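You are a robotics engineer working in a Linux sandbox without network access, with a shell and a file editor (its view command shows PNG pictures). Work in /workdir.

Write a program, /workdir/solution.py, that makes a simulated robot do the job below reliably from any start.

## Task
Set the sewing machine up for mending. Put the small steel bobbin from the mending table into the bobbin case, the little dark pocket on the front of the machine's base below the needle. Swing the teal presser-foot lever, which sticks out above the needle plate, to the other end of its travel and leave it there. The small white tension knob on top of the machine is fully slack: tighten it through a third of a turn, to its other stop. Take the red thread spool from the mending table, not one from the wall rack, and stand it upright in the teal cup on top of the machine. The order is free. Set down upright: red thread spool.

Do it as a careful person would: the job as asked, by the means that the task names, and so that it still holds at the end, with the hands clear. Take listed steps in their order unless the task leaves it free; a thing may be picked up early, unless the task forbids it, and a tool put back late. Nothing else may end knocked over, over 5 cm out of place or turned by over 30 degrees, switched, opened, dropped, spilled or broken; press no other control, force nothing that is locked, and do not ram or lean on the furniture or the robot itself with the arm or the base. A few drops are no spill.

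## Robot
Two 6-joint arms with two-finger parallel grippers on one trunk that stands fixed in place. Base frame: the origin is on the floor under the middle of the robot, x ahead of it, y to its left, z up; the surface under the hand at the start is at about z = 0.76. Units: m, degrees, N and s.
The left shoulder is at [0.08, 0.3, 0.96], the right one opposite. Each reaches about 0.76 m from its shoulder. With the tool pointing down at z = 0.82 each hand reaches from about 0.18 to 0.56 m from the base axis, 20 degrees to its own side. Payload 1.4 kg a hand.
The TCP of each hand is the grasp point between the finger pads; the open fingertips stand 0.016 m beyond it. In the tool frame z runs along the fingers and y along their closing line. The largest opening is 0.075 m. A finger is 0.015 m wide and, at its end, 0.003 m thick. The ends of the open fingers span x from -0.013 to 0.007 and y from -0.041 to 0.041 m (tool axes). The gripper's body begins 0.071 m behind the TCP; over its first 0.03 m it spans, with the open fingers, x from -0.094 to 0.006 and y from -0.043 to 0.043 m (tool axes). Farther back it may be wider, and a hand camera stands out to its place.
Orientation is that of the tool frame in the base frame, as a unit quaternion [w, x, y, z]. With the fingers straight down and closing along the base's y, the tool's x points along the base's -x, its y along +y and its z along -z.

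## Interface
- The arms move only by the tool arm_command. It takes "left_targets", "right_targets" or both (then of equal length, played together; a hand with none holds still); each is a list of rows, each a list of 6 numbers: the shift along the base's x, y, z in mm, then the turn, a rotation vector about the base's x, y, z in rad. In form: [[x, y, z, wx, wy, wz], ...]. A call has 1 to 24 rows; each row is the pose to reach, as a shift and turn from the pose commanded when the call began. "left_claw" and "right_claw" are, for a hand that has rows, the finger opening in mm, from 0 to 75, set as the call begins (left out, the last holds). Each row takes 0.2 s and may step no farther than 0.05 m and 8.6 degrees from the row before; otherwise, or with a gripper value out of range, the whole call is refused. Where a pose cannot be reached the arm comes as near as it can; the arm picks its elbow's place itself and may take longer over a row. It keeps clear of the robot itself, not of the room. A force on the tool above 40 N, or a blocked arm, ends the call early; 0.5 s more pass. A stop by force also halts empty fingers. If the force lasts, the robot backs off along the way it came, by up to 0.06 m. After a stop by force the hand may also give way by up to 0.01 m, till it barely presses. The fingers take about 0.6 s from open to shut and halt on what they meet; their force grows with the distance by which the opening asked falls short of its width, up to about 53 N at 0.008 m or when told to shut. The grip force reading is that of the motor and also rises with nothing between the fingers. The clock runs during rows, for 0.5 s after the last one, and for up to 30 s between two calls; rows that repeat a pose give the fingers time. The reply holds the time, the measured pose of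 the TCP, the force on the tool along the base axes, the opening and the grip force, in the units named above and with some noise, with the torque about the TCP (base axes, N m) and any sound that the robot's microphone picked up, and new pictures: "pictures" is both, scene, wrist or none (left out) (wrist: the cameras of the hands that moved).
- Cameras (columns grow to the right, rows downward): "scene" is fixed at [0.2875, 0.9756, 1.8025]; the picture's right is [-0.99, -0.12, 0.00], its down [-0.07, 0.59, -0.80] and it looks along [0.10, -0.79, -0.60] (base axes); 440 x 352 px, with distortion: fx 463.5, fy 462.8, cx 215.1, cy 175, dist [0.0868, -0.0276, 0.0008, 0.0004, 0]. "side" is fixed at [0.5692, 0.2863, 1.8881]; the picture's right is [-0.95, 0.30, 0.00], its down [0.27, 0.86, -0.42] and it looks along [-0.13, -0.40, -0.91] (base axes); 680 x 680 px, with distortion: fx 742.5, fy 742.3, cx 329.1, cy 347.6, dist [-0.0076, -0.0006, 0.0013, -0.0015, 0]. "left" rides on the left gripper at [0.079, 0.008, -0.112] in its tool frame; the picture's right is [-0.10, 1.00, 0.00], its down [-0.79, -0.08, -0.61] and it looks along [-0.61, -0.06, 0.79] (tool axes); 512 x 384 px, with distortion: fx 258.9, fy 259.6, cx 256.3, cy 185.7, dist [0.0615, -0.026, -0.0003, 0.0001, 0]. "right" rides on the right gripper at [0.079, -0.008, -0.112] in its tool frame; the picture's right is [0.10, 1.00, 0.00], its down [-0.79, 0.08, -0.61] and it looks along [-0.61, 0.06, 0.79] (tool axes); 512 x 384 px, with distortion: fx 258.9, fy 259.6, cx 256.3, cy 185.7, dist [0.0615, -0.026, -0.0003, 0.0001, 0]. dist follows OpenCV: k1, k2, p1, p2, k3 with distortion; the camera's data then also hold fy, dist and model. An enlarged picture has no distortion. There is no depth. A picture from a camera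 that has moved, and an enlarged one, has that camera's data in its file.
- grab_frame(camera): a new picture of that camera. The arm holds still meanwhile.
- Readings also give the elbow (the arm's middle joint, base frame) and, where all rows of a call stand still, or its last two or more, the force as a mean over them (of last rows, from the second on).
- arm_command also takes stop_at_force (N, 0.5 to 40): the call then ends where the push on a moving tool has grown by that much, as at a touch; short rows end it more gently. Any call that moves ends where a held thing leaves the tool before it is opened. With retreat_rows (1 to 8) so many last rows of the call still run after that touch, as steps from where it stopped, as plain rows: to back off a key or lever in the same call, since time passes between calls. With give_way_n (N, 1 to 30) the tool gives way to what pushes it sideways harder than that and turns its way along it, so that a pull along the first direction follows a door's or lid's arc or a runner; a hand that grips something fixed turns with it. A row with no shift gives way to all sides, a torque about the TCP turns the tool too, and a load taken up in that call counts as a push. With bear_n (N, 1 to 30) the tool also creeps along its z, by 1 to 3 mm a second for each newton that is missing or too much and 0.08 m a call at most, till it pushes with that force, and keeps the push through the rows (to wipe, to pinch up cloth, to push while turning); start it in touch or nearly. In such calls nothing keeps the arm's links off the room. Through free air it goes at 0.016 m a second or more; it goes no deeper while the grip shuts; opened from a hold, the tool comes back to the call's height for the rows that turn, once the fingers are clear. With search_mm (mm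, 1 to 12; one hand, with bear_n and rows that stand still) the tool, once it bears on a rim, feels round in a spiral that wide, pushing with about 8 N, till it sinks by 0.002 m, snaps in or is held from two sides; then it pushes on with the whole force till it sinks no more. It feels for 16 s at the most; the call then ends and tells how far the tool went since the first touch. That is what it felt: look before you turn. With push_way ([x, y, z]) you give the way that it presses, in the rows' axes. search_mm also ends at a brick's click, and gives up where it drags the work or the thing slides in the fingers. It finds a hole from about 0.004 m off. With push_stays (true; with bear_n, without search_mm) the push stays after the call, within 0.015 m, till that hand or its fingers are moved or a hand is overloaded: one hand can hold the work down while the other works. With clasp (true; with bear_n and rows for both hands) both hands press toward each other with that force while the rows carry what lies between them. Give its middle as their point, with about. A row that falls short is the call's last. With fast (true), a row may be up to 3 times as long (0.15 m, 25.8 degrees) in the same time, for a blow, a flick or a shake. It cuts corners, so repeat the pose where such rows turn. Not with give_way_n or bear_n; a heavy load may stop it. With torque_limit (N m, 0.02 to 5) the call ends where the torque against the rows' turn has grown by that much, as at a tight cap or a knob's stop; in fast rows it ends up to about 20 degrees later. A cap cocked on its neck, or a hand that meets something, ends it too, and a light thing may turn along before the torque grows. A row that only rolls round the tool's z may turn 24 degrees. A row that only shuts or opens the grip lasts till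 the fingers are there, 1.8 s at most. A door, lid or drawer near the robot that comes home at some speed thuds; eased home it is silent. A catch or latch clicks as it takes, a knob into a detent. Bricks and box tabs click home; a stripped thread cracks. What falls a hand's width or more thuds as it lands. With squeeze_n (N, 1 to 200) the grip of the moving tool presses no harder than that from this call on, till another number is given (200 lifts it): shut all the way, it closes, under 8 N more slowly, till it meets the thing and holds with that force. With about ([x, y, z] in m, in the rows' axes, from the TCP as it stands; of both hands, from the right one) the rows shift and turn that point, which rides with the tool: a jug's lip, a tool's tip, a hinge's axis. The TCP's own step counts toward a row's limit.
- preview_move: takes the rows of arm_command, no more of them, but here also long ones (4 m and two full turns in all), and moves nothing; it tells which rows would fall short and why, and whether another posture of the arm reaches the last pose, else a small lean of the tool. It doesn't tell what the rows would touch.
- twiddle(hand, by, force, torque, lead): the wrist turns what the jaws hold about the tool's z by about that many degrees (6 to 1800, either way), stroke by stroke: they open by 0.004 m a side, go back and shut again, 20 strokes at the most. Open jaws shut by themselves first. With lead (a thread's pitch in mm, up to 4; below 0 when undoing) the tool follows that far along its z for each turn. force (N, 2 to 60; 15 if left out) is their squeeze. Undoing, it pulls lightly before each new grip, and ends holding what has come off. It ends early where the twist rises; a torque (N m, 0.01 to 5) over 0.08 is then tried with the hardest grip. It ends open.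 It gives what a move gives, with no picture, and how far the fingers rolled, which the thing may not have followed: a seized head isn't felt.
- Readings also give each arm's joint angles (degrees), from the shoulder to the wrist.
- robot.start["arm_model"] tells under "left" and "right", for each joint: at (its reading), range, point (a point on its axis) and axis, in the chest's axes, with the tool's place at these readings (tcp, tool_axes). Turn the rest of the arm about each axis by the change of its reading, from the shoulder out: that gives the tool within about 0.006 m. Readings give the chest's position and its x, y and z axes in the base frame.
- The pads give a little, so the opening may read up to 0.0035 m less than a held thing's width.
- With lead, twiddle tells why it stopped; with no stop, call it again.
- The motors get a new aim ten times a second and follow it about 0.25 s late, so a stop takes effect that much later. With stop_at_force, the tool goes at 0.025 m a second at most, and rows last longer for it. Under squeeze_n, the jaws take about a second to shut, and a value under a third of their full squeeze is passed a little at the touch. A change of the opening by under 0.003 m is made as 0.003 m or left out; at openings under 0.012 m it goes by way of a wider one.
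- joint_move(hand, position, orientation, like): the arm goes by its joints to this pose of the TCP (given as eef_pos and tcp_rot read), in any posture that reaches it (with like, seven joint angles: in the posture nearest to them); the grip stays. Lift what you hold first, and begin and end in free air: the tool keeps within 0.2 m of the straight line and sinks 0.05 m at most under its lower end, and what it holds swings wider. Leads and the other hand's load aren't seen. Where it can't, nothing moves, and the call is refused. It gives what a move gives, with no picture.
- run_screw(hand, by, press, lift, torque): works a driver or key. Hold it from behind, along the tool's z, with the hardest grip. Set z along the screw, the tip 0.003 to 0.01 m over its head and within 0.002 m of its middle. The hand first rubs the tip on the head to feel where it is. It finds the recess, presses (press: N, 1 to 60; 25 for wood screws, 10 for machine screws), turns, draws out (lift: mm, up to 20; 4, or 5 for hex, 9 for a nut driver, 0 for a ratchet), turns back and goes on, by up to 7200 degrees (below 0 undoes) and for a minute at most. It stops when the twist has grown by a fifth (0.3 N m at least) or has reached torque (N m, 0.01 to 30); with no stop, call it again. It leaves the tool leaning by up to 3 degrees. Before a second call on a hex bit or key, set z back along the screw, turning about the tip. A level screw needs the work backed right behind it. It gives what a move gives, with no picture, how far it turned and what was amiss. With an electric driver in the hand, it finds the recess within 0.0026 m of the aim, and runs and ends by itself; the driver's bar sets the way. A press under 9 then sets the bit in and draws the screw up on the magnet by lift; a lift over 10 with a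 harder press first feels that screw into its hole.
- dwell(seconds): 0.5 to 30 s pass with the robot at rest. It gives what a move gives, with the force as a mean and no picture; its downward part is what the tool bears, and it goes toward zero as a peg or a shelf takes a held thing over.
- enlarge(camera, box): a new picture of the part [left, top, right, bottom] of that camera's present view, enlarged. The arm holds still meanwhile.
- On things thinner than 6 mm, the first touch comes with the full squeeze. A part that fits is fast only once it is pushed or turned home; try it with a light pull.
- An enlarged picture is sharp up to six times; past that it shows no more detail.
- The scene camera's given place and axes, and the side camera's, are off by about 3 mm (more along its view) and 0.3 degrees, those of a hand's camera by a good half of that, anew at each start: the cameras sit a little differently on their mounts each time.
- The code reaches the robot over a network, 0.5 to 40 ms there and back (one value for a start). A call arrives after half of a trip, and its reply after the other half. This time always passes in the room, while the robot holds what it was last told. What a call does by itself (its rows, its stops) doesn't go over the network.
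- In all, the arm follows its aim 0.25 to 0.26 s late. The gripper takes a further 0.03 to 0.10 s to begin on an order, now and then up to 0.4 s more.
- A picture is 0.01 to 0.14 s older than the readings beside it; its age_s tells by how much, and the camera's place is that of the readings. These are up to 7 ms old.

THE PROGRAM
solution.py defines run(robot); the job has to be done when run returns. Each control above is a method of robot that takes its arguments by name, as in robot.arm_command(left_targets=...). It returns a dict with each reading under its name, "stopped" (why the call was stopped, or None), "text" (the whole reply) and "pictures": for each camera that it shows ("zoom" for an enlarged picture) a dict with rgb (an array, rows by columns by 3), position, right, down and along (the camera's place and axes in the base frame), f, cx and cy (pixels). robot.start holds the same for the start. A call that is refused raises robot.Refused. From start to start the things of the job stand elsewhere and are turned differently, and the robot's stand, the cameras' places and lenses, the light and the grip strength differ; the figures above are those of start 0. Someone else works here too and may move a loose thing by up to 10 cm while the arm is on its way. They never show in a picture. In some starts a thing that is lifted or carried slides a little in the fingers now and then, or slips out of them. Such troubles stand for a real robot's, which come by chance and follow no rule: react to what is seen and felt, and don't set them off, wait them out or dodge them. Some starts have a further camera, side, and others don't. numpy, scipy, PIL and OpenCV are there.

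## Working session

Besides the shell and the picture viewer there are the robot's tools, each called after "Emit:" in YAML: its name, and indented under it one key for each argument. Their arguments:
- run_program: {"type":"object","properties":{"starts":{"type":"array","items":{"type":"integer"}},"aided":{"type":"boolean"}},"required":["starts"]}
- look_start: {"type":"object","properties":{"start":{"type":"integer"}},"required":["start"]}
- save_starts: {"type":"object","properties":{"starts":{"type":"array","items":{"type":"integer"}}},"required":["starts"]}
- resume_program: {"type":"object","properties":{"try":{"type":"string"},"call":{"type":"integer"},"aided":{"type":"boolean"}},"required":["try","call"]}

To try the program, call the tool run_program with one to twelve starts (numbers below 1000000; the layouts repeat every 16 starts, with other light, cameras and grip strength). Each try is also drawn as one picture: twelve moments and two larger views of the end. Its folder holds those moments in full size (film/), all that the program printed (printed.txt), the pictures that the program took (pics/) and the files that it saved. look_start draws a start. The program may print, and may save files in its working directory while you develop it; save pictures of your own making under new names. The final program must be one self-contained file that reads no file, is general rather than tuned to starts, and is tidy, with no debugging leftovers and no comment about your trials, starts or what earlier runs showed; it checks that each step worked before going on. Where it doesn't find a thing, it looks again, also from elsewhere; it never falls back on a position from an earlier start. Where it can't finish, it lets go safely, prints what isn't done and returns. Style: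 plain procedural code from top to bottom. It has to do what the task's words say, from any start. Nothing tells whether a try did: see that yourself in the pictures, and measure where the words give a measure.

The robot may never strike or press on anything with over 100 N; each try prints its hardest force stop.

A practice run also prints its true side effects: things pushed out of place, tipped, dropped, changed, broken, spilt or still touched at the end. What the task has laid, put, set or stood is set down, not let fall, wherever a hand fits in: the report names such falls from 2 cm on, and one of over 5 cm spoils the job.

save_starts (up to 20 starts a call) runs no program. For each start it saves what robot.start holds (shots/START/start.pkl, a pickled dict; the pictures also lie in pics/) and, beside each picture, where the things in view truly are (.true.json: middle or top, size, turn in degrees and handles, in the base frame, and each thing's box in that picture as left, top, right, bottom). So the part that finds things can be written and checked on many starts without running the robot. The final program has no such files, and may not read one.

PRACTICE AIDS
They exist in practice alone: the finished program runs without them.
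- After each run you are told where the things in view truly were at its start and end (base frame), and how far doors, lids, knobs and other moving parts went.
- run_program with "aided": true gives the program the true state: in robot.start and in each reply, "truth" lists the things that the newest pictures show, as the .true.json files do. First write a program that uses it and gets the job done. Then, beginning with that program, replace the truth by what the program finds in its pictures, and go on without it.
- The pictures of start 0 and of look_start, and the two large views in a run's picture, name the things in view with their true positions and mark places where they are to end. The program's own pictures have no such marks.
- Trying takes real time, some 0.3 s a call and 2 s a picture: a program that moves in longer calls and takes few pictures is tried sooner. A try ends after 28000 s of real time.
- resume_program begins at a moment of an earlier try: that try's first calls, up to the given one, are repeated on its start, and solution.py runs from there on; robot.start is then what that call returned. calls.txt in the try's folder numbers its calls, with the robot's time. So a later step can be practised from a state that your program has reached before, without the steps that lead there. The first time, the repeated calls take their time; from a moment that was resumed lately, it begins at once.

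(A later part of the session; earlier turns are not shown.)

View /workdir/tmp/m.png

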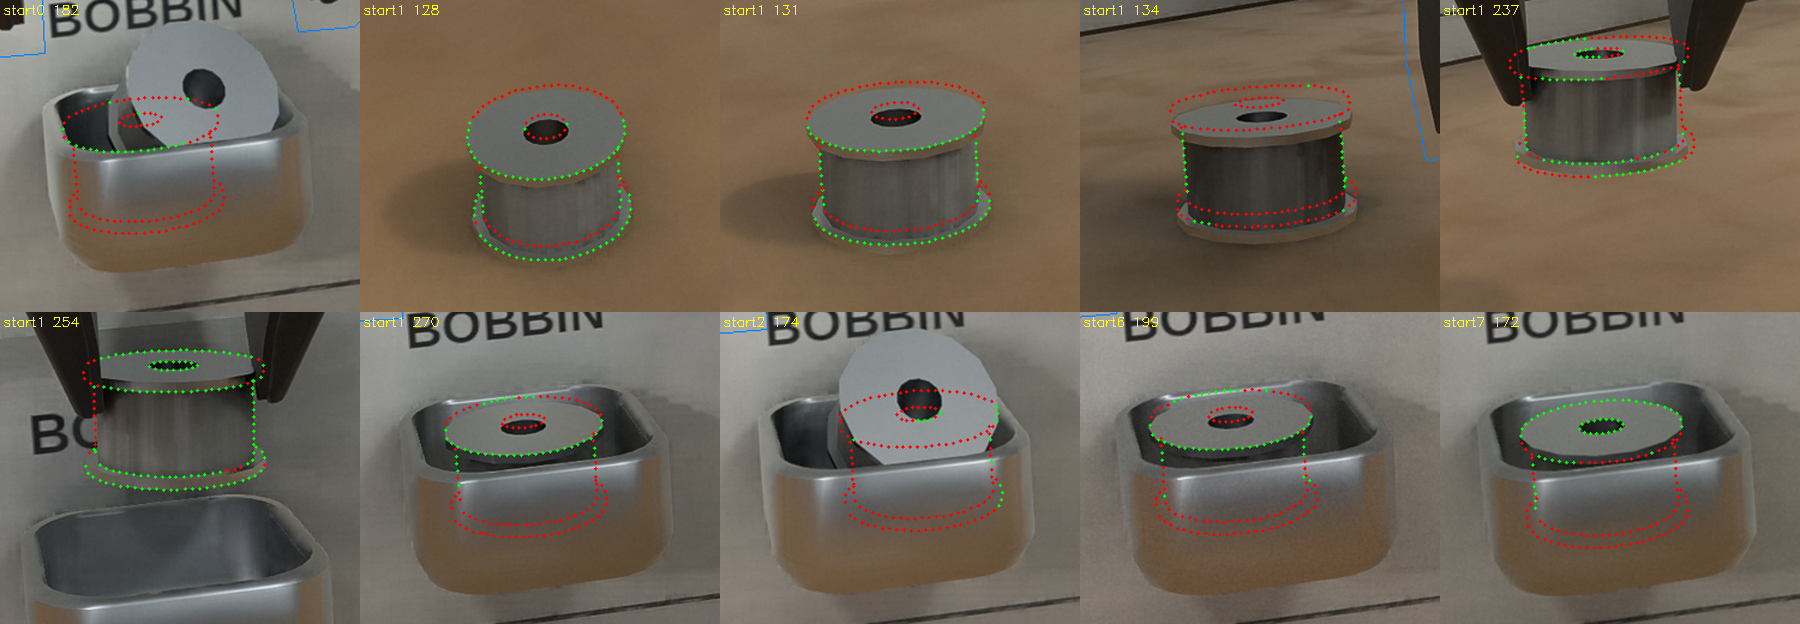

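```bash
cd /workdir; ls; wc -l src/*.py tools/*.py | tail -50; cat src/a_geometry.py src/b_vision.py
```

```text
builds
exp
pics
runs
shots
solution.py
src
start0
tmp
tools
   156 src/a_geometry.py
   200 src/b_vision.py
   162 src/c_arm.py
   114 src/d_motion.py
    95 src/e_table.py
   366 src/f_job.py
    61 tools/ba.py
    38 tools/base.py
    10 tools/build.py
    30 tools/data.py
    15 tools/dev.py
    30 tools/kin.py
    28 tools/logwrap.py
   155 tools/model.py
    15 tools/mont.py
    44 tools/replay.py
     5 tools/summ.py
     9 tools/t1.py
    20 tools/t10.py
    16 tools/t11.py
    25 tools/t12.py
    30 tools/t13.py
    23 tools/t14.py
    11 tools/t15.py
     9 tools/t16.py
    14 tools/t17.py
    15 tools/t18.py
    10 tools/t19.py
    26 tools/t2.py
     5 tools/t20.py
    10 tools/t21.py
    13 tools/t22.py
     8 tools/t23.py
    31 tools/t24.py
    14 tools/t25.py
    52 tools/t3.py
    71 tools/t3b.py
    14 tools/t4.py
    12 tools/t5.py
    18 tools/t6.py
    16 tools/t7.py
    22 tools/t8.py
    22 tools/t9.py
     8 tools/truth.py
  2048 total
"""Set the sewing machine up for mending.

All places are given in the machine's frame, in metres: the origin is on the table under the
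middle of the machine's base, x points from its front to its back, y to its needle end, z up.
The arms' readings are some way off, so each hand camera keeps matching the machine's outline
and from that tells where its hand truly is.
"""
from types import SimpleNamespace as Record

import cv2
import numpy as np
from scipy.spatial import ConvexHull
from scipy.spatial.transform import Rotation


class Trouble(Exception):
    """A step cannot go on as planned."""


# ---------------------------------------------------------------- geometry

UP = np.array([0.0, 0.0, 1.0])
inverse = np.linalg.inv
length = np.linalg.norm


def frame(position=(0, 0, 0), turn=(0, 0, 0)):
    pose = np.eye(4)
    pose[:3, :3] = cv2.Rodrigues(np.array(turn, float))[0]
    pose[:3, 3] = position
    return pose


def apply(pose, points):
    return np.asarray(points) @ pose[:3, :3].T + pose[:3, 3]


def difference(goal, pose):
    """Shift and rotation vector that lead from pose to goal."""
    turn = Rotation.from_matrix(goal[:3, :3] @ pose[:3, :3].T).as_rotvec()
    return np.r_[goal[:3, 3] - pose[:3, 3], turn]


def shifted(pose, shift, turn=(0, 0, 0)):
    result = frame(turn=turn) @ pose
    result[:3, 3] = pose[:3, 3] + shift
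    return result


def hand_pose(place, yaw, tilt, point=(0, 0, 0)):
    """Tool pose with level jaws that brings a point of the tool to a place.

    The fingers point down at tilt 0 and level at tilt 90, towards the heading yaw (degrees).
    """
    pose = frame(place, np.radians(yaw) * UP) @ frame(turn=(0, np.radians(180 - tilt), 0))
    return pose @ frame(-np.array(point))


def rounded(x0, x1, y0, y1, radius=0.0):
    """Corner points of a rounded rectangle."""
    centres = [(x1 - radius, y1 - radius), (x0 + radius, y1 - radius),
               (x0 + radius, y0 + radius), (x1 - radius, y0 + radius)]
    angles = np.linspace(0, np.pi / 2, 7 if radius else 1)
    return np.array([(x + radius * np.cos(a + k * np.pi / 2), y + radius * np.sin(a + k * np.pi / 2))
                     for k, (x, y) in enumerate(centres) for a in angles])


def circle(x, y, radius):
    angles = np.arange(28) * np.pi / 14
    return np.c_[x + radius * np.cos(angles), y + radius * np.sin(angles)]


def solid(axis, *sections):
    """Corner points in metres of a convex body, from (level, section) pairs in millimetres."""
    return np.vstack([np.insert(section, axis, level, axis=1) for level, section in sections]) / 1000


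def prism(axis, low, high, section):
    return solid(axis, (low, section), (high, section))


def faces(bodies):
    return [ConvexHull(body).equations for body in bodies]


# ---------------------------------------------------------------- the things of the job
# A shape is a convex body and the colour channel in which it stands out from what is around it.

TABLE_HEIGHT = 0.76
ROBOT_STAND = np.array([[-0.2, -0.46, 0.7], [0.165, 0.46, 0.9]])
KNOB = np.array([0.010, 0.060, 0.290])
KNOB_HEIGHT = 0.024
CUP_FLOOR = np.array([0.020, -0.090, 0.294])
CUP_DEPTH = 0.018
CASE_FLOOR = np.array([-0.105, 0.146, 0.034])
CASE_DEPTH = 0.013
LEVER_PIVOT = np.array([0.0, 0.102, 0.188])
LEVER_LENGTH = 0.080
LEVER_TRAVEL = 35.0
POINTER_SLACK, POINTER_TIGHT = 60.0, -60.0

MACHINE = [
    ("teal", solid(0, (-48.1, rounded(-50, 160, 236, 262)))),
    ("teal", solid(2, (290.5, rounded(3.3, 36.7, -106.7, -73.3, 10.5)),
                   (296.5, rounded(-0.55, 40.55, -110.55, -69.45, 14.4)),
                   (311.6, rounded(-0.55, 40.55, -110.55, -69.45, 14.4)))),
    ("teal", prism(0, -60, -70, circle(-125, 140, 19.4))),
    ("teal", solid(1, (-195, circle(10, 240, 39.3)), (-209, circle(10, 240, 39.3)),
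                   (-214.8, circle(10, 240, 33.4)))),
    ("red", solid(0, (-92.8, rounded(-158.4, -141.6, 24.4, 47.9)))),
    ("green", prism(0, -46.2, -42.6, rounded(137.5, 158.5, 172.5, 187.5, 2))),
    ("dark", solid(2, (70.5, rounded(-49.7, 40.5, 99.8, 185)))),
    ("plain", solid(2, (1.7, rounded(-90, 90, -195, 195, 24.5)), (62, rounded(-90, 90, -195, 195, 24.5)),
                    (70, rounded(-85.5, 85.5, -190.5, 190.5, 20)))),
    ("seam", np.array([[-0.0904, -0.165, 0.0139], [-0.0904, 0.165, 0.0139]])),
]
MACHINE_BOXES = [prism(2, 4, 68, rounded(-86, 86, -188, 188)), prism(2, 60, 205, rounded(-55, 65, -180, -70)),
                 prism(2, 205, 281, rounded(-45, 60, -175, 165)), prism(2, 205, 289, rounded(-37, 55, -175, 160)),
                 prism(2, 160, 205, rounded(-38, 55, 118, 168))]
MACHINE_BLOCKS = faces(MACHINE_BOXES)
CASE = prism(2, 28, 47, rounded(-121, -88, 130, 162))
PADDLE = [("teal", prism(2, -3.4, 3.4, rounded(-91.7, -68.6, -9.4, 9.4, 3)))]
SPOOL = Record(name="red spool", colour="red", height=0.055, radius=0.015, spot=(0.025, 0.013),
               shapes=[("red", prism(2, 5.1, 50.7, circle(0, 0, 13.5))),
                       ("any", prism(2, 50.7, 55.2, circle(0, 0, 14.75))),
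                       ("any", prism(2, 0.5, 5.1, circle(0, 0, 14.75)))],
               grip_height=0.040, grip_point=(0, 0, 0.003), opening=0.060, widths=(0.022, 0.032),
               floor=CUP_FLOOR, depth=CUP_DEPTH, holder=prism(2, 290, 314, rounded(0, 40, -110, -70)))
BOBBIN = Record(name="bobbin", colour="grey", height=0.012, radius=0.0103, spot=(0.012, 0.0103),
                shapes=[("any", prism(2, 11, 12, circle(0, 0, 10.05))),
                        ("any", prism(2, 1.7, 11, circle(0, 0, 8.9))),
                        ("any", prism(2, 0.65, 1.7, circle(0, 0, 10.05))),
                        ("dark", prism(2, 11.95, 12, circle(0, 0, 2.7)))],
                grip_height=0.005, grip_point=(0.006, 0, 0.016), opening=0.045, widths=(0.013, 0.023),
                floor=CASE_FLOOR, depth=CASE_DEPTH, holder=prism(2, 28, 45.5, rounded(-121, -88, 130, 162)))
SPOOL.blocks, BOBBIN.blocks = (faces(body for kind, body in thing.shapes if kind != "dark") for thing in (SPOOL, BOBBIN))
TIP = (0.006, 0, 0.016)


def bulk(thing, margin):
    """The hull of a loose thing with a margin round it."""
    return prism(2, -1000 * margin, 1000 * (thing.height + margin), circle(0, 0, 1000 * (thing.radius + margin)))


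def finger_tips(gap):
    """The ends of both fingers in the tool frame."""
    tip = solid(2, (16, rounded(-5, 6, 0, 2.5)), (-8, rounded(-25, 6, 1.5, 6.5)))
    return [("dark", (tip + [0, gap / 2, 0]) * [1, side, 1]) for side in (-1, 1)]


def gripper_bodies(gap):
    """Generous hulls of the fingers and the palm in the tool frame."""
    finger = solid(2, (18, rounded(-7, 7, -1.2, 4)), (-8, rounded(-27, 8, 0, 8)),
                   (-58, rounded(-90, 8, 2, 34)), (-68, rounded(-90, 8, 2, 34)))
    palm = prism(2, -60, -75, rounded(-90, 12, -60, 60))
    return [(finger + [0, gap / 2, 0]) * [1, side, 1] for side in (-1, 1)] + [palm]


# ---------------------------------------------------------------- pictures and outline matching

def project(picture, points):
    """Pixels of points that are given in the camera's frame."""
    return points[..., :2] / np.maximum(points[..., 2:], 1e-3) * picture.focal + picture.centre


def sample(image, pixels):
    pixels = np.atleast_2d(pixels[..., 0]), np.atleast_2d(pixels[..., 1])
    return cv2.remap(image, pixels[0].astype("f4"), pixels[1].astype("f4"), cv2.INTER_LINEAR,
                     borderMode=cv2.BORDER_REPLICATE)


def colour_channels(rgb):
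    image = cv2.GaussianBlur(rgb.astype("f4"), (0, 0), 0.8)
    some = image[::4, ::4].reshape(-1, 3)
    neutral = (some.mean(1) > 90) & (np.ptp(some, axis=1) < 0.22 * some.mean(1))
    white = np.median(some[neutral], 0) if neutral.mean() > 0.03 else np.full(3, 160.0)
    red, green, blue = cv2.split(image * (160 / white).astype("f4"))
    light = (red + green + blue) / 3
    return {"teal": np.clip(np.minimum((green + blue) / 2 - red, 2 * (green - red)), 0, None),
            "red": np.clip(red - green - 1.3 * np.abs(green - blue), 0, None),
            "green": 1.5 * np.clip(green - np.maximum(red, blue), 0, None),
            "plain": -np.abs((green + blue) / 2 - red),
            "dark": -light, "seam": light, "any": cv2.merge([light, red - blue])}


def prepare(raw):
    """An undistorted picture with its camera's data; blind marks pixels that are not to be used."""
    rgb = raw["rgb"]
    height, width = rgb.shape[:2]
    focal, centre = np.array([raw["f"], raw.get("fy", raw["f"])]), np.array([raw["cx"], raw["cy"]])
    blind = np.zeros((height, width), "f4")
    if raw.get("dist") is not None:
        lens = np.array([[focal[0], 0, centre[0]], [0, focal[1], centre[1]], [0, 0, 1]])
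        u, v = cv2.initUndistortRectifyMap(lens, np.array(raw["dist"], float), None, lens,
                                           (width, height), cv2.CV_32FC1)
        rgb = cv2.remap(rgb, u, v, cv2.INTER_CUBIC, borderMode=cv2.BORDER_REPLICATE)
        blind[(u < 1) | (v < 1) | (u > width - 2) | (v > height - 2)] = 1
    blind[[0, 1, -2, -1], :] = blind[:, [0, 1, -2, -1]] = 1
    pose = frame(raw["position"])
    pose[:3, :3] = Rotation.from_matrix(np.c_[raw["right"], raw["down"], raw["along"]]).as_matrix()
    return Record(rgb=rgb, focal=focal, centre=centre, pose=pose, blind=blind,
                  channels=colour_channels(rgb))


def cover(picture, view, bodies, margin=0):
    """The pixels that convex bodies cover; view leads from their frame to the camera's."""
    mask = np.zeros(picture.blind.shape, "u1")
    for body in bodies:
        points = apply(view, body)
        if (points[:, 2] > 0.01).sum() > 2:
            pixels = np.clip(project(picture, points[points[:, 2] > 0.01]), -9000, 9000)
            cv2.fillConvexPoly(mask, cv2.convexHull(pixels.round().astype("i4")), 1)
    return cv2.dilate(mask, np.ones((2 * margin + 1,) * 2, "u1")).astype("f4")


def blinded(picture, mask):
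    return Record(**dict(vars(picture), blind=np.maximum(picture.blind, mask)))


def behind_blocks(eye, points, blocks):
    """Which points are hidden from the eye by convex blocks that are given by their faces."""
    hidden = np.zeros(len(points), bool)
    for planes in blocks:
        slopes = (eye - points) @ planes[:, :3].T + 1e-12
        cuts = -(points @ planes[:, :3].T + planes[:, 3] + 0.0002) / slopes
        hidden |= np.where(slopes < 0, cuts, 0).max(1).clip(0) < np.where(slopes > 0, cuts, 1).min(1).clip(None, 1)
    return hidden


def outline(picture, view, shapes, blocks, spacing=6.0, border=0):
    """Points along the shapes' silhouettes: (channel, points, outward normals in the picture)."""
    eye = inverse(view)[:3, 3]
    size = np.array(picture.blind.shape[::-1])
    result = []
    for channel, body in shapes:
        towards = np.clip(eye, body.min(0), body.max(0)) - eye
        flat = np.ptp(body, axis=0) == 0
        if length(towards) < 0.005 or (flat.sum() == 1 and abs(towards[flat][0]) < 0.2 * length(towards)):
            continue
        ring = body
        if len(body) > 2:
            across = np.linalg.svd(towards[None])[2][1]
            axes = np.array([across, np.cross(towards / length(towards), across)])
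            seen = (body - eye) @ axes.T / ((body - eye) @ towards)[:, None]
            hull = cv2.convexHull((seen * 100).astype("f4"), returnPoints=False)[:, 0]
            ring = body[np.r_[hull, hull[0]]]
        run = np.r_[0, np.cumsum(length(np.diff(ring, axis=0), axis=1))]
        along = np.linspace(0, run[-1], 500)
        points = np.array([np.interp(along, run, column) for column in ring.T]).T
        in_camera = apply(view, points)
        pixels = project(picture, in_camera)
        steps = np.diff(pixels, axis=0)
        usable = (in_camera[1:, 2] > 0.03) & (np.abs(pixels[1:] - size / 2) < size / 2 + border).all(1)
        usable &= ~behind_blocks(eye, points[1:], blocks)
        if not border:
            usable &= sample(picture.blind, pixels[1:])[0] == 0
        travelled = np.cumsum(length(steps, axis=1) * usable)
        chosen = np.flatnonzero(np.diff(travelled // np.clip(travelled[-1] / 16, 2.0, spacing))) + 1
        if len(chosen):
            normals = steps[chosen][:, ::-1] * [1, -1] / length(steps[chosen], axis=1)[:, None]
            result.append((channel, (points[chosen] + points[chosen + 1]) / 2, normals))
    return result


def contrast(fall):
    """A channel's fall across an edge; a channel of two layers counts a change either way."""
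    return length(fall, axis=2) if fall.ndim == 3 else fall


def find_edges(picture, channel, pixels, normals, reach):
    """The best edge within reach along each normal, and whether it is a clear one."""
    offsets = np.arange(-reach - 2, reach + 2.01, 0.5)
    lines = pixels[:, None] + offsets[None, :, None] * normals[:, None]
    aside = normals[:, None, ::-1] * [1.5, -1.5]
    profile = sum(sample(picture.channels[channel], lines + k * aside) for k in (-1, 0, 1)) / 3
    if channel == "seam":
        strength, least = np.minimum(profile[:, :-6], profile[:, 6:]) - profile[:, 3:-3], 3
    else:
        strength, least = contrast(profile[:, :-6] - profile[:, 6:]), 8
    offsets = offsets[3:-3]
    best = np.argmax((strength * (1 - 0.4 * (offsets / reach) ** 2))[:, 1:-1], 1) + 1
    for _ in range(3):
        before, peak, after = (strength[np.arange(len(best)), best + k] for k in (-1, 0, 1))
        best = np.clip(best + (after > peak) - (before > peak), 1, len(offsets) - 2)
    before, peak, after = (strength[np.arange(len(best)), best + k] for k in (-1, 0, 1))
    fine = np.clip((before - after) / np.minimum(before - 2 * peak + after, -1e-6), -1, 1) / 4
    found = pixels + (offsets[best] + fine)[:, None] * normals
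    clear = (peak > least) & (peak >= before) & (peak >= after) & (sample(picture.blind, found)[0] == 0)
    return found, clear


def twists(view_of, values):
    """How the shapes shift and turn in their own frame with each of the values."""
    back = inverse(view_of(values))
    return np.array([difference(back @ view_of(values + 1e-5 * unit), np.eye(4)) / 1e-5
                     for unit in np.eye(len(values))]).T


def search_widely(picture, shapes, blocks, view_of, mean, covariance, tries):
    """Likely values, found by scoring random guesses against ever less blurred edges."""
    view, random = view_of(mean), np.random.default_rng(tries)
    parts = outline(picture, view, [s for s in shapes if s[0] != "seam"], blocks, 10.0, 80)
    root = np.linalg.cholesky(covariance)
    twist = twists(view_of, mean) @ root
    basis = np.linalg.svd(twist, full_matrices=False)[2]
    guesses = random.standard_normal((tries, len(basis))) * 1.2
    for blur, spread in ((7, 0.25), (4, 0.1), (2, 0.04), (1.2, 0.0)):
        moves = guesses @ basis @ twist.T
        turns = view[:3, :3] @ Rotation.from_rotvec(moves[:, 3:]).as_matrix()
        shifts = apply(view, moves[:, :3])
        score, slopes = -0.3 * (guesses ** 2).sum(1), {}
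        for channel, points, normals in parts:
            if channel not in slopes:
                soft = cv2.GaussianBlur(picture.channels[channel], (0, 0), blur)
                slopes[channel] = [cv2.Sobel(soft, -1, *way) * blur / 96 for way in ((1, 0), (0, 1))]
            pixels = project(picture, points @ turns.transpose(0, 2, 1) + shifts[:, None])
            fall = -sum(np.einsum("gp...,p->gp...", sample(slope, pixels), n) for slope, n in zip(slopes[channel], normals.T))
            seen = np.clip(contrast(fall), 0, 1) * (1 - sample(picture.blind, pixels))
            score += seen.sum(1) * (1.0 if channel in ("teal", "red", "green") else 0.4)
        best = guesses[np.argsort(-score)[:60]]
        guesses = np.vstack([best, np.repeat(best, 40, 0) + spread * random.standard_normal((2400, len(basis)))])
    return mean + root @ (best[0] @ basis)


def match(picture, shapes, blocks, view_of, mean, covariance, tries=0, reach=8):
    """Update a belief about some values so that the shapes, seen by view_of(values), fit the picture.

    The result tells how many outline points lie on an edge (hits) and which share of all they are.
    """
    values = search_widely(picture, shapes, blocks, view_of, mean, covariance, tries) if tries else mean
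    twist = twists(view_of, values)
    prior = information = inverse(covariance)
    hits = total = 0
    for reach in (reach, 0.6 * reach + 1, 3.0, 3.0):
        view = view_of(values)
        parts = outline(picture, view, shapes, blocks)
        if not parts:
            break
        edges = [find_edges(picture, channel, project(picture, apply(view, points)), normals, reach)
                 for channel, points, normals in parts]
        points, normals = (np.vstack([part[k] for part in parts]) for k in (1, 2))
        found, clear = (np.concatenate([edge[k] for edge in edges]) for k in (0, 1))
        for _ in range(4):
            view = view_of(values)
            seen = apply(view, points)
            miss = ((found - project(picture, seen)) * normals).sum(1)
            scale = picture.focal[0] / np.maximum(seen[:, 2], 0.02)
            slope = np.c_[normals, -(normals * seen[:, :2]).sum(1) / seen[:, 2]] * scale[:, None]
            slope = slope @ view[:3, :3]
            jacobian = np.c_[slope, np.cross(points, slope)] @ twist
            weight = clear / (1 + (3 * miss / reach) ** 2) ** 2 / (0.8 + (0.0004 * scale) ** 2)
            information = prior + jacobian.T @ (jacobian * weight[:, None])
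            values = values + np.linalg.solve(information, jacobian.T @ (weight * miss) - prior @ (values - mean))
        hits, total = (clear & (np.abs(miss) < 1.0 + 0.0002 * scale)).sum(), len(miss)
    return Record(values=values, covariance=inverse(information), hits=hits, share=hits / max(total, 1),
                  surprise=np.sqrt((values - mean) @ prior @ (values - mean)))
```

```bash
cd /workdir; cat src/c_arm.py src/d_motion.py
```

```text
# ---------------------------------------------------------------- where an arm truly is
# An arm's belief holds the errors of its readings: joint offsets, flex under the arm's weight,
# the place of its base, its camera's mount, and a play in the joints that changes as it moves.

OFFSET, FLEX, BASE, MOUNT, PLAY = slice(0, 6), slice(6, 12), slice(12, 15), slice(15, 21), slice(21, 27)
THING = slice(27, 30)
PLAY_SPREAD = np.radians([0.2, 0.1, 0.15, 0.2, 0.2, 0.15])
LINK_MASSES = np.array([1.4, 1.0, 0.45, 0.35, 0.6])
FRICTION_LAG = np.radians([0.22, 0.65, 0.5, 0.45, 0.35, 0.3])


def chain(arm, angles):
    """The tool's pose and the joints' points and axes, in the base frame."""
    pose, points, axes = np.eye(4), [], []
    for point, axis, turn in zip(arm.points, arm.axes, angles - arm.rest):
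        points.append(apply(pose, point))
        axes.append(pose[:3, :3] @ axis)
        step = frame(turn=axis * turn)
        step[:3, 3] = point - step[:3, :3] @ point
        pose = pose @ step
    return pose @ arm.tool, np.array(points), np.array(axes)


def tool_jacobian(arm, angles):
    pose, points, axes = chain(arm, angles)
    return np.vstack([np.cross(axes, pose[:3, 3] - points).T, axes.T])


def base_pose(arm, angles, belief):
    """Where the tool truly is in the base frame when the joints read these angles."""
    tool, points, axes = chain(arm, angles)
    centres = np.array([(points[1] + points[2]) / 2, (points[2] + points[3]) / 2, points[4], points[5],
                        apply(tool, (-0.04, 0, -0.085))])
    carried = np.triu(np.ones((6, 5)), -1) * LINK_MASSES
    levers = carried @ centres - carried.sum(1)[:, None] * points
    torques = 9.81 * (levers[:, 0] * axes[:, 1] - levers[:, 1] * axes[:, 0])
    errors = belief[OFFSET] + belief[PLAY] + belief[FLEX] * torques
    return frame(belief[BASE]) @ chain(arm, angles + errors)[0]


def tool_pose(arm, belief=None):
    """Where the tool truly is in the machine's frame."""
    return inverse(arm.machine) @ base_pose(arm, arm.angles, arm.belief if belief is None else belief)


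def solve(arm, pose_of, goal, angles):
    """Joint angles near the given ones at which pose_of gives the goal, or None."""
    for _ in range(40):
        miss = difference(goal, pose_of(angles))
        if length(miss) < 2e-5:
            return angles
        step = np.linalg.lstsq(tool_jacobian(arm, angles), miss, rcond=1e-3)[0]
        angles = angles + step / max(1, np.abs(step).max() / 0.3)
    return None


def posture(arm, goal, angles=None):
    """The readings at which the tool is at a goal in the machine's frame; None if out of easy reach."""
    angles = solve(arm, lambda q: base_pose(arm, q, arm.belief), arm.machine @ goal,
                   arm.angles if angles is None else angles)
    if angles is None or (angles < arm.limits[:, 0]).any() or (angles > arm.limits[:, 1]).any():
        return None
    return angles


def take_readings(arm, reply):
    w, x, y, z = reply[arm.side + "_tcp_rot"]
    arm.read_pose = frame(reply[arm.side + "_eef_pos"], Rotation.from_quat([x, y, z, w]).as_rotvec())
    arm.gap = reply[arm.side + "_finger_gap"]
    coarse = np.radians(reply[arm.side + "_joint angles"])[arm.joints]
    fine = solve(arm, lambda q: chain(arm, q)[0], arm.read_pose, coarse)
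    angles = coarse if fine is None else fine
    keep = np.ones(len(arm.belief))
    keep[PLAY] = 0.97 * np.exp(-np.abs(angles - arm.angles).max() / np.radians(12))
    arm.angles, arm.belief, arm.covariance = angles, arm.belief * keep, arm.covariance * np.outer(keep, keep)
    arm.covariance[PLAY, PLAY] += np.diag((1 - keep[PLAY] ** 2) * PLAY_SPREAD ** 2)


def new_arm(robot, side, machine):
    start, model = robot.start, robot.start["arm_model"][side]
    chest = frame(start["chest position"], Rotation.from_matrix(np.transpose(start["chest axes"])).as_rotvec())
    joints = np.flatnonzero(length(model["axis"], axis=1) > 0.5)
    axes = np.array(model["axis"])[joints] @ chest[:3, :3].T
    limits = np.radians(np.array(model["range"])[joints] + [4, -4])
    limits[2, 0] = np.radians(26)
    belief = np.zeros(30)
    belief[OFFSET], belief[FLEX] = np.radians([[0, -2, 0.8, 0, 0, 0], [0, 0.07, 0.14, 0.42, 0, 0]])
    spread = np.r_[np.radians([1.2, 1.2, 1.2, 4, 2.5, 3, 0.01, 0.04, 0.06, 0.15, 0.3, 0.3]), [0.006] * 3,
                   0.0015, 0.0015, 0.0025, [0.003] * 3, PLAY_SPREAD, [1] * 3]
    arm = Record(robot=robot, side=side, machine=machine, joints=joints, limits=limits,
                 points=apply(chest, np.array(model["point"])[joints]), axes=axes / length(axes, axis=1)[:, None],
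                 rest=np.radians(model["at"])[joints], angles=np.radians(model["at"])[joints],
                 tool=chest @ frame(model["tcp"], Rotation.from_matrix(np.transpose(model["tool_axes"])).as_rotvec()),
                 belief=belief, covariance=np.diag(spread ** 2), lag=np.array([-FRICTION_LAG, FRICTION_LAG]),
                 way=np.zeros(6), lead=np.zeros(6), load=None)
    take_readings(arm, start)
    arm.command = arm.read_pose
    arm.rest_pose = shifted(arm.read_pose, (-0.05, 0, 0.1), (0, -0.35, 0))
    # In the arm's first pose the place of the TCP is read about right, whatever the offsets are.
    arm.belief[BASE] = difference(arm.read_pose, base_pose(arm, arm.angles, arm.belief))[:3]
    coupling = np.eye(30)
    coupling[BASE, OFFSET] = -tool_jacobian(arm, arm.angles)[:3]
    arm.covariance = coupling @ arm.covariance @ coupling.T
    return arm


def camera_view(arm, picture, belief):
    """The transform from the machine's frame to that of the hand's camera."""
    return inverse(tool_pose(arm, belief) @ camera_mount(arm, picture, belief))


def camera_mount(arm, picture, belief):
    return inverse(arm.read_pose) @ picture.pose @ frame(belief[MOUNT][:3], belief[MOUNT][3:])


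def without_gripper(arm, picture, more=()):
    bodies = gripper_bodies(arm.gap) + list(more)
    return blinded(picture, cover(picture, inverse(camera_mount(arm, picture, arm.belief)), bodies, 1))


def find_fingers(arm, picture):
    """Learn from the open fingers' outline how the camera sits on the hand."""
    fit = match(picture, finger_tips(arm.gap), [], lambda belief: inverse(camera_mount(arm, picture, belief)),
                arm.belief, arm.covariance)
    if fit.hits >= 14 and fit.surprise < 5:
        arm.belief, arm.covariance = fit.values, fit.covariance


def find_machine(arm, picture, tries=0):
    """Learn from the machine's outline where the hand is; tells whether it was seen clearly."""
    held = [apply(arm.load.pose, bulk(arm.load.thing, 0.003))] if arm.load else []
    fit = match(without_gripper(arm, picture, held), MACHINE, MACHINE_BLOCKS,
                lambda belief: camera_view(arm, picture, belief), arm.belief, arm.covariance, tries)
    clear = fit.hits >= (60 if tries else 15) and fit.share > (0.4 if tries else 0.3) and fit.surprise < 6
    if clear:
        arm.belief, arm.covariance = fit.values, fit.covariance
    return clear


def find_load(arm, picture):
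    """Learn from its outline how the held thing sits between the fingers; tells whether it was seen."""
    thing, view = arm.load.thing, inverse(camera_mount(arm, picture, arm.belief))
    picture = without_gripper(arm, picture) if thing is SPOOL else picture

    def pose_of(values):
        return arm.load.pose @ frame(thing.grip_height * UP + values[:3], values[3:]) @ frame(-thing.grip_height * UP)

    def fit_within(shift, turn, tries):
        return match(picture, thing.shapes, thing.blocks, lambda values: view @ pose_of(values), np.zeros(6),
                     np.diag([shift, 0.001, shift, 0.02, turn, 0.001]) ** 2, tries, 6)
    fit = fit_within(0.0015, 0.02, 2000)
    print("    load fit", fit.values * [1000, 1000, 1000, 57, 57, 57], fit.hits, round(fit.share, 2), round(fit.surprise, 1))
    if fit.share < 0.7:
        wide = fit_within(0.005, 0.15, 12000)
        print("    load fit wide", wide.values * [1000, 1000, 1000, 57, 57, 57], wide.hits, round(wide.share, 2), round(wide.surprise, 1))
        fit = wide if wide.share > fit.share + 0.1 else fit
    seen = fit.share > 0.5 and fit.hits >= 15
    if seen:
        arm.load.pose = pose_of(fit.values)
    return seen


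# ---------------------------------------------------------------- moving and looking

def play(arm, commands, **options):
    """Send tool poses to the arm as rows."""
    for first in range(0, len(commands), 24):
        part = commands[first:first + 24]
        rows = [(difference(pose, arm.command) * np.repeat([1000, 1], 3)).tolist() for pose in part]
        reply = arm.robot.arm_command(**{arm.side + "_targets": rows}, **options)
        take_readings(arm, reply)
        arm.command = arm.read_pose if reply["stopped"] else part[-1]
        if reply["stopped"]:
            raise Trouble(f"the {arm.side} arm was stopped: {reply['stopped']}")


def follow(arm, postures, free=True):
    """Lead the joints through postures, each commanded ahead by what its friction holds it back.

    A joint that goes on the same way keeps its present lead; one that turns back gets the usual one.
    """
    path = np.array([arm.angles] + postures)
    way, commands = arm.way.copy(), []
    for row in range(1, len(path)):
        for joint, ahead in enumerate((path[row:] - path[row - 1]).T):
            moving = ahead[np.abs(ahead) > np.radians(0.1)]
            way[joint] = np.sign(moving[0]) if len(moving) else way[joint]
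        usual = (arm.lag[0] * (1 - way) + arm.lag[1] * (1 + way)) / 2
        lead = np.where(way == arm.way, arm.lead, usual)
        commands.append(chain(arm, path[row] + lead)[0])
    arm.way, arm.lead = way, usual
    play(arm, commands + commands[-1:])
    behind = path[-1] - arm.angles
    if free:
        unusual = np.clip(lead + behind - usual, -0.012, 0.012)
        arm.lead = usual + unusual
        for joint in np.flatnonzero(way * (arm.angles - path[max(0, len(path) - 5)]) > 0.025):
            arm.lag[int(way[joint] > 0), joint] += 0.3 * unusual[joint]
    return behind


def way_points(start, goal, step):
    """Poses along the straight line from start to goal, about a step apart."""
    change = difference(goal, start)
    count = int(max(length(change[:3]), 0.25 * length(change[3:])) / step) + 1
    return [shifted(start, change[:3] * part, change[3:] * part) for part in np.arange(1, count + 1) / count]


def plan(arm, goals, step=0.025):
    """The postures along straight lines through the goals, or None if one is out of reach."""
    postures = [arm.angles]
    for start, goal in zip([tool_pose(arm)] + goals, goals):
        for pose in way_points(start, goal, step):
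            postures.append(posture(arm, pose, postures[-1]))
            if postures[-1] is None:
                return None
    return postures[1:]


def move(arm, *goals, step=0.025, free=True):
    postures = plan(arm, list(goals), step)
    if postures is None:
        raise Trouble(f"the {arm.side} arm does not reach")
    return follow(arm, postures, free)


def settle(arm, goal, point=(0, 0, 0), tolerance=0.001, axes=(1, 1, 1)):
    """Bring a point of the tool to where the goal has it, mostly by the light joints of the wrist."""
    for _ in range(6):
        pose = tool_pose(arm)
        miss = np.r_[(apply(goal, point) - apply(pose, point)) * axes, difference(goal, pose)[3:]]
        if length(miss[:3]) < tolerance:
            break
        jacobian = np.kron(np.eye(2), arm.machine[:3, :3].T) @ tool_jacobian(arm, arm.angles)
        jacobian[:3] += np.cross(jacobian[3:].T, pose[:3, :3] @ point).T
        weights = np.r_[axes, 0.02, 0.02, 0.02]
        effort = np.diag([0.04, 0.12, 0.08, 0.01, 0.01, 0.03])
        change = np.linalg.lstsq(np.vstack([jacobian * weights[:, None], effort]),
                                 np.r_[miss * weights, np.zeros(6)], rcond=None)[0]
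        follow(arm, [arm.angles + change * part for part in (0.5, 1)])
    return length((apply(goal, point) - apply(tool_pose(arm), point)) * axes)


def set_grip(arm, opening, squeeze=200):
    """Open or shut the fingers (metres) while the arm holds still; gives the gap they come to."""
    play(arm, [arm.command] * 7, squeeze_n=squeeze, **{arm.side + "_claw": 1000 * opening})
    return arm.gap


def snapshot(robot, camera):
    return prepare(robot.grab_frame(camera=camera)["pictures"][camera])


def close_up(robot, camera, picture, point, radius):
    """An enlargement round a point that is given in the frame of the picture's camera."""
    size = np.array(picture.blind.shape[::-1])
    half = size / size[1] * np.clip(radius * picture.focal[0] / max(point[2], 0.02), size[1] / 10, size[1] / 2.2)
    middle = np.clip(project(picture, point), half, size - half)
    box = np.r_[middle - half, middle + half].round().astype(int).tolist()
    return prepare(robot.enlarge(camera=camera, box=box)["pictures"]["zoom"])


def look(arm, tries=0):
    """Take a picture with the hand's camera and learn from the machine in it where the hand is."""
    picture = snapshot(arm.robot, arm.side)
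    picture.placed = find_machine(arm, picture, tries)
    return picture


def look_closer(arm, picture, place, radius):
    point = apply(camera_view(arm, picture, arm.belief), place)
    closer = close_up(arm.robot, arm.side, picture, point, radius)
    closer.placed = find_machine(arm, closer)
    return closer
```

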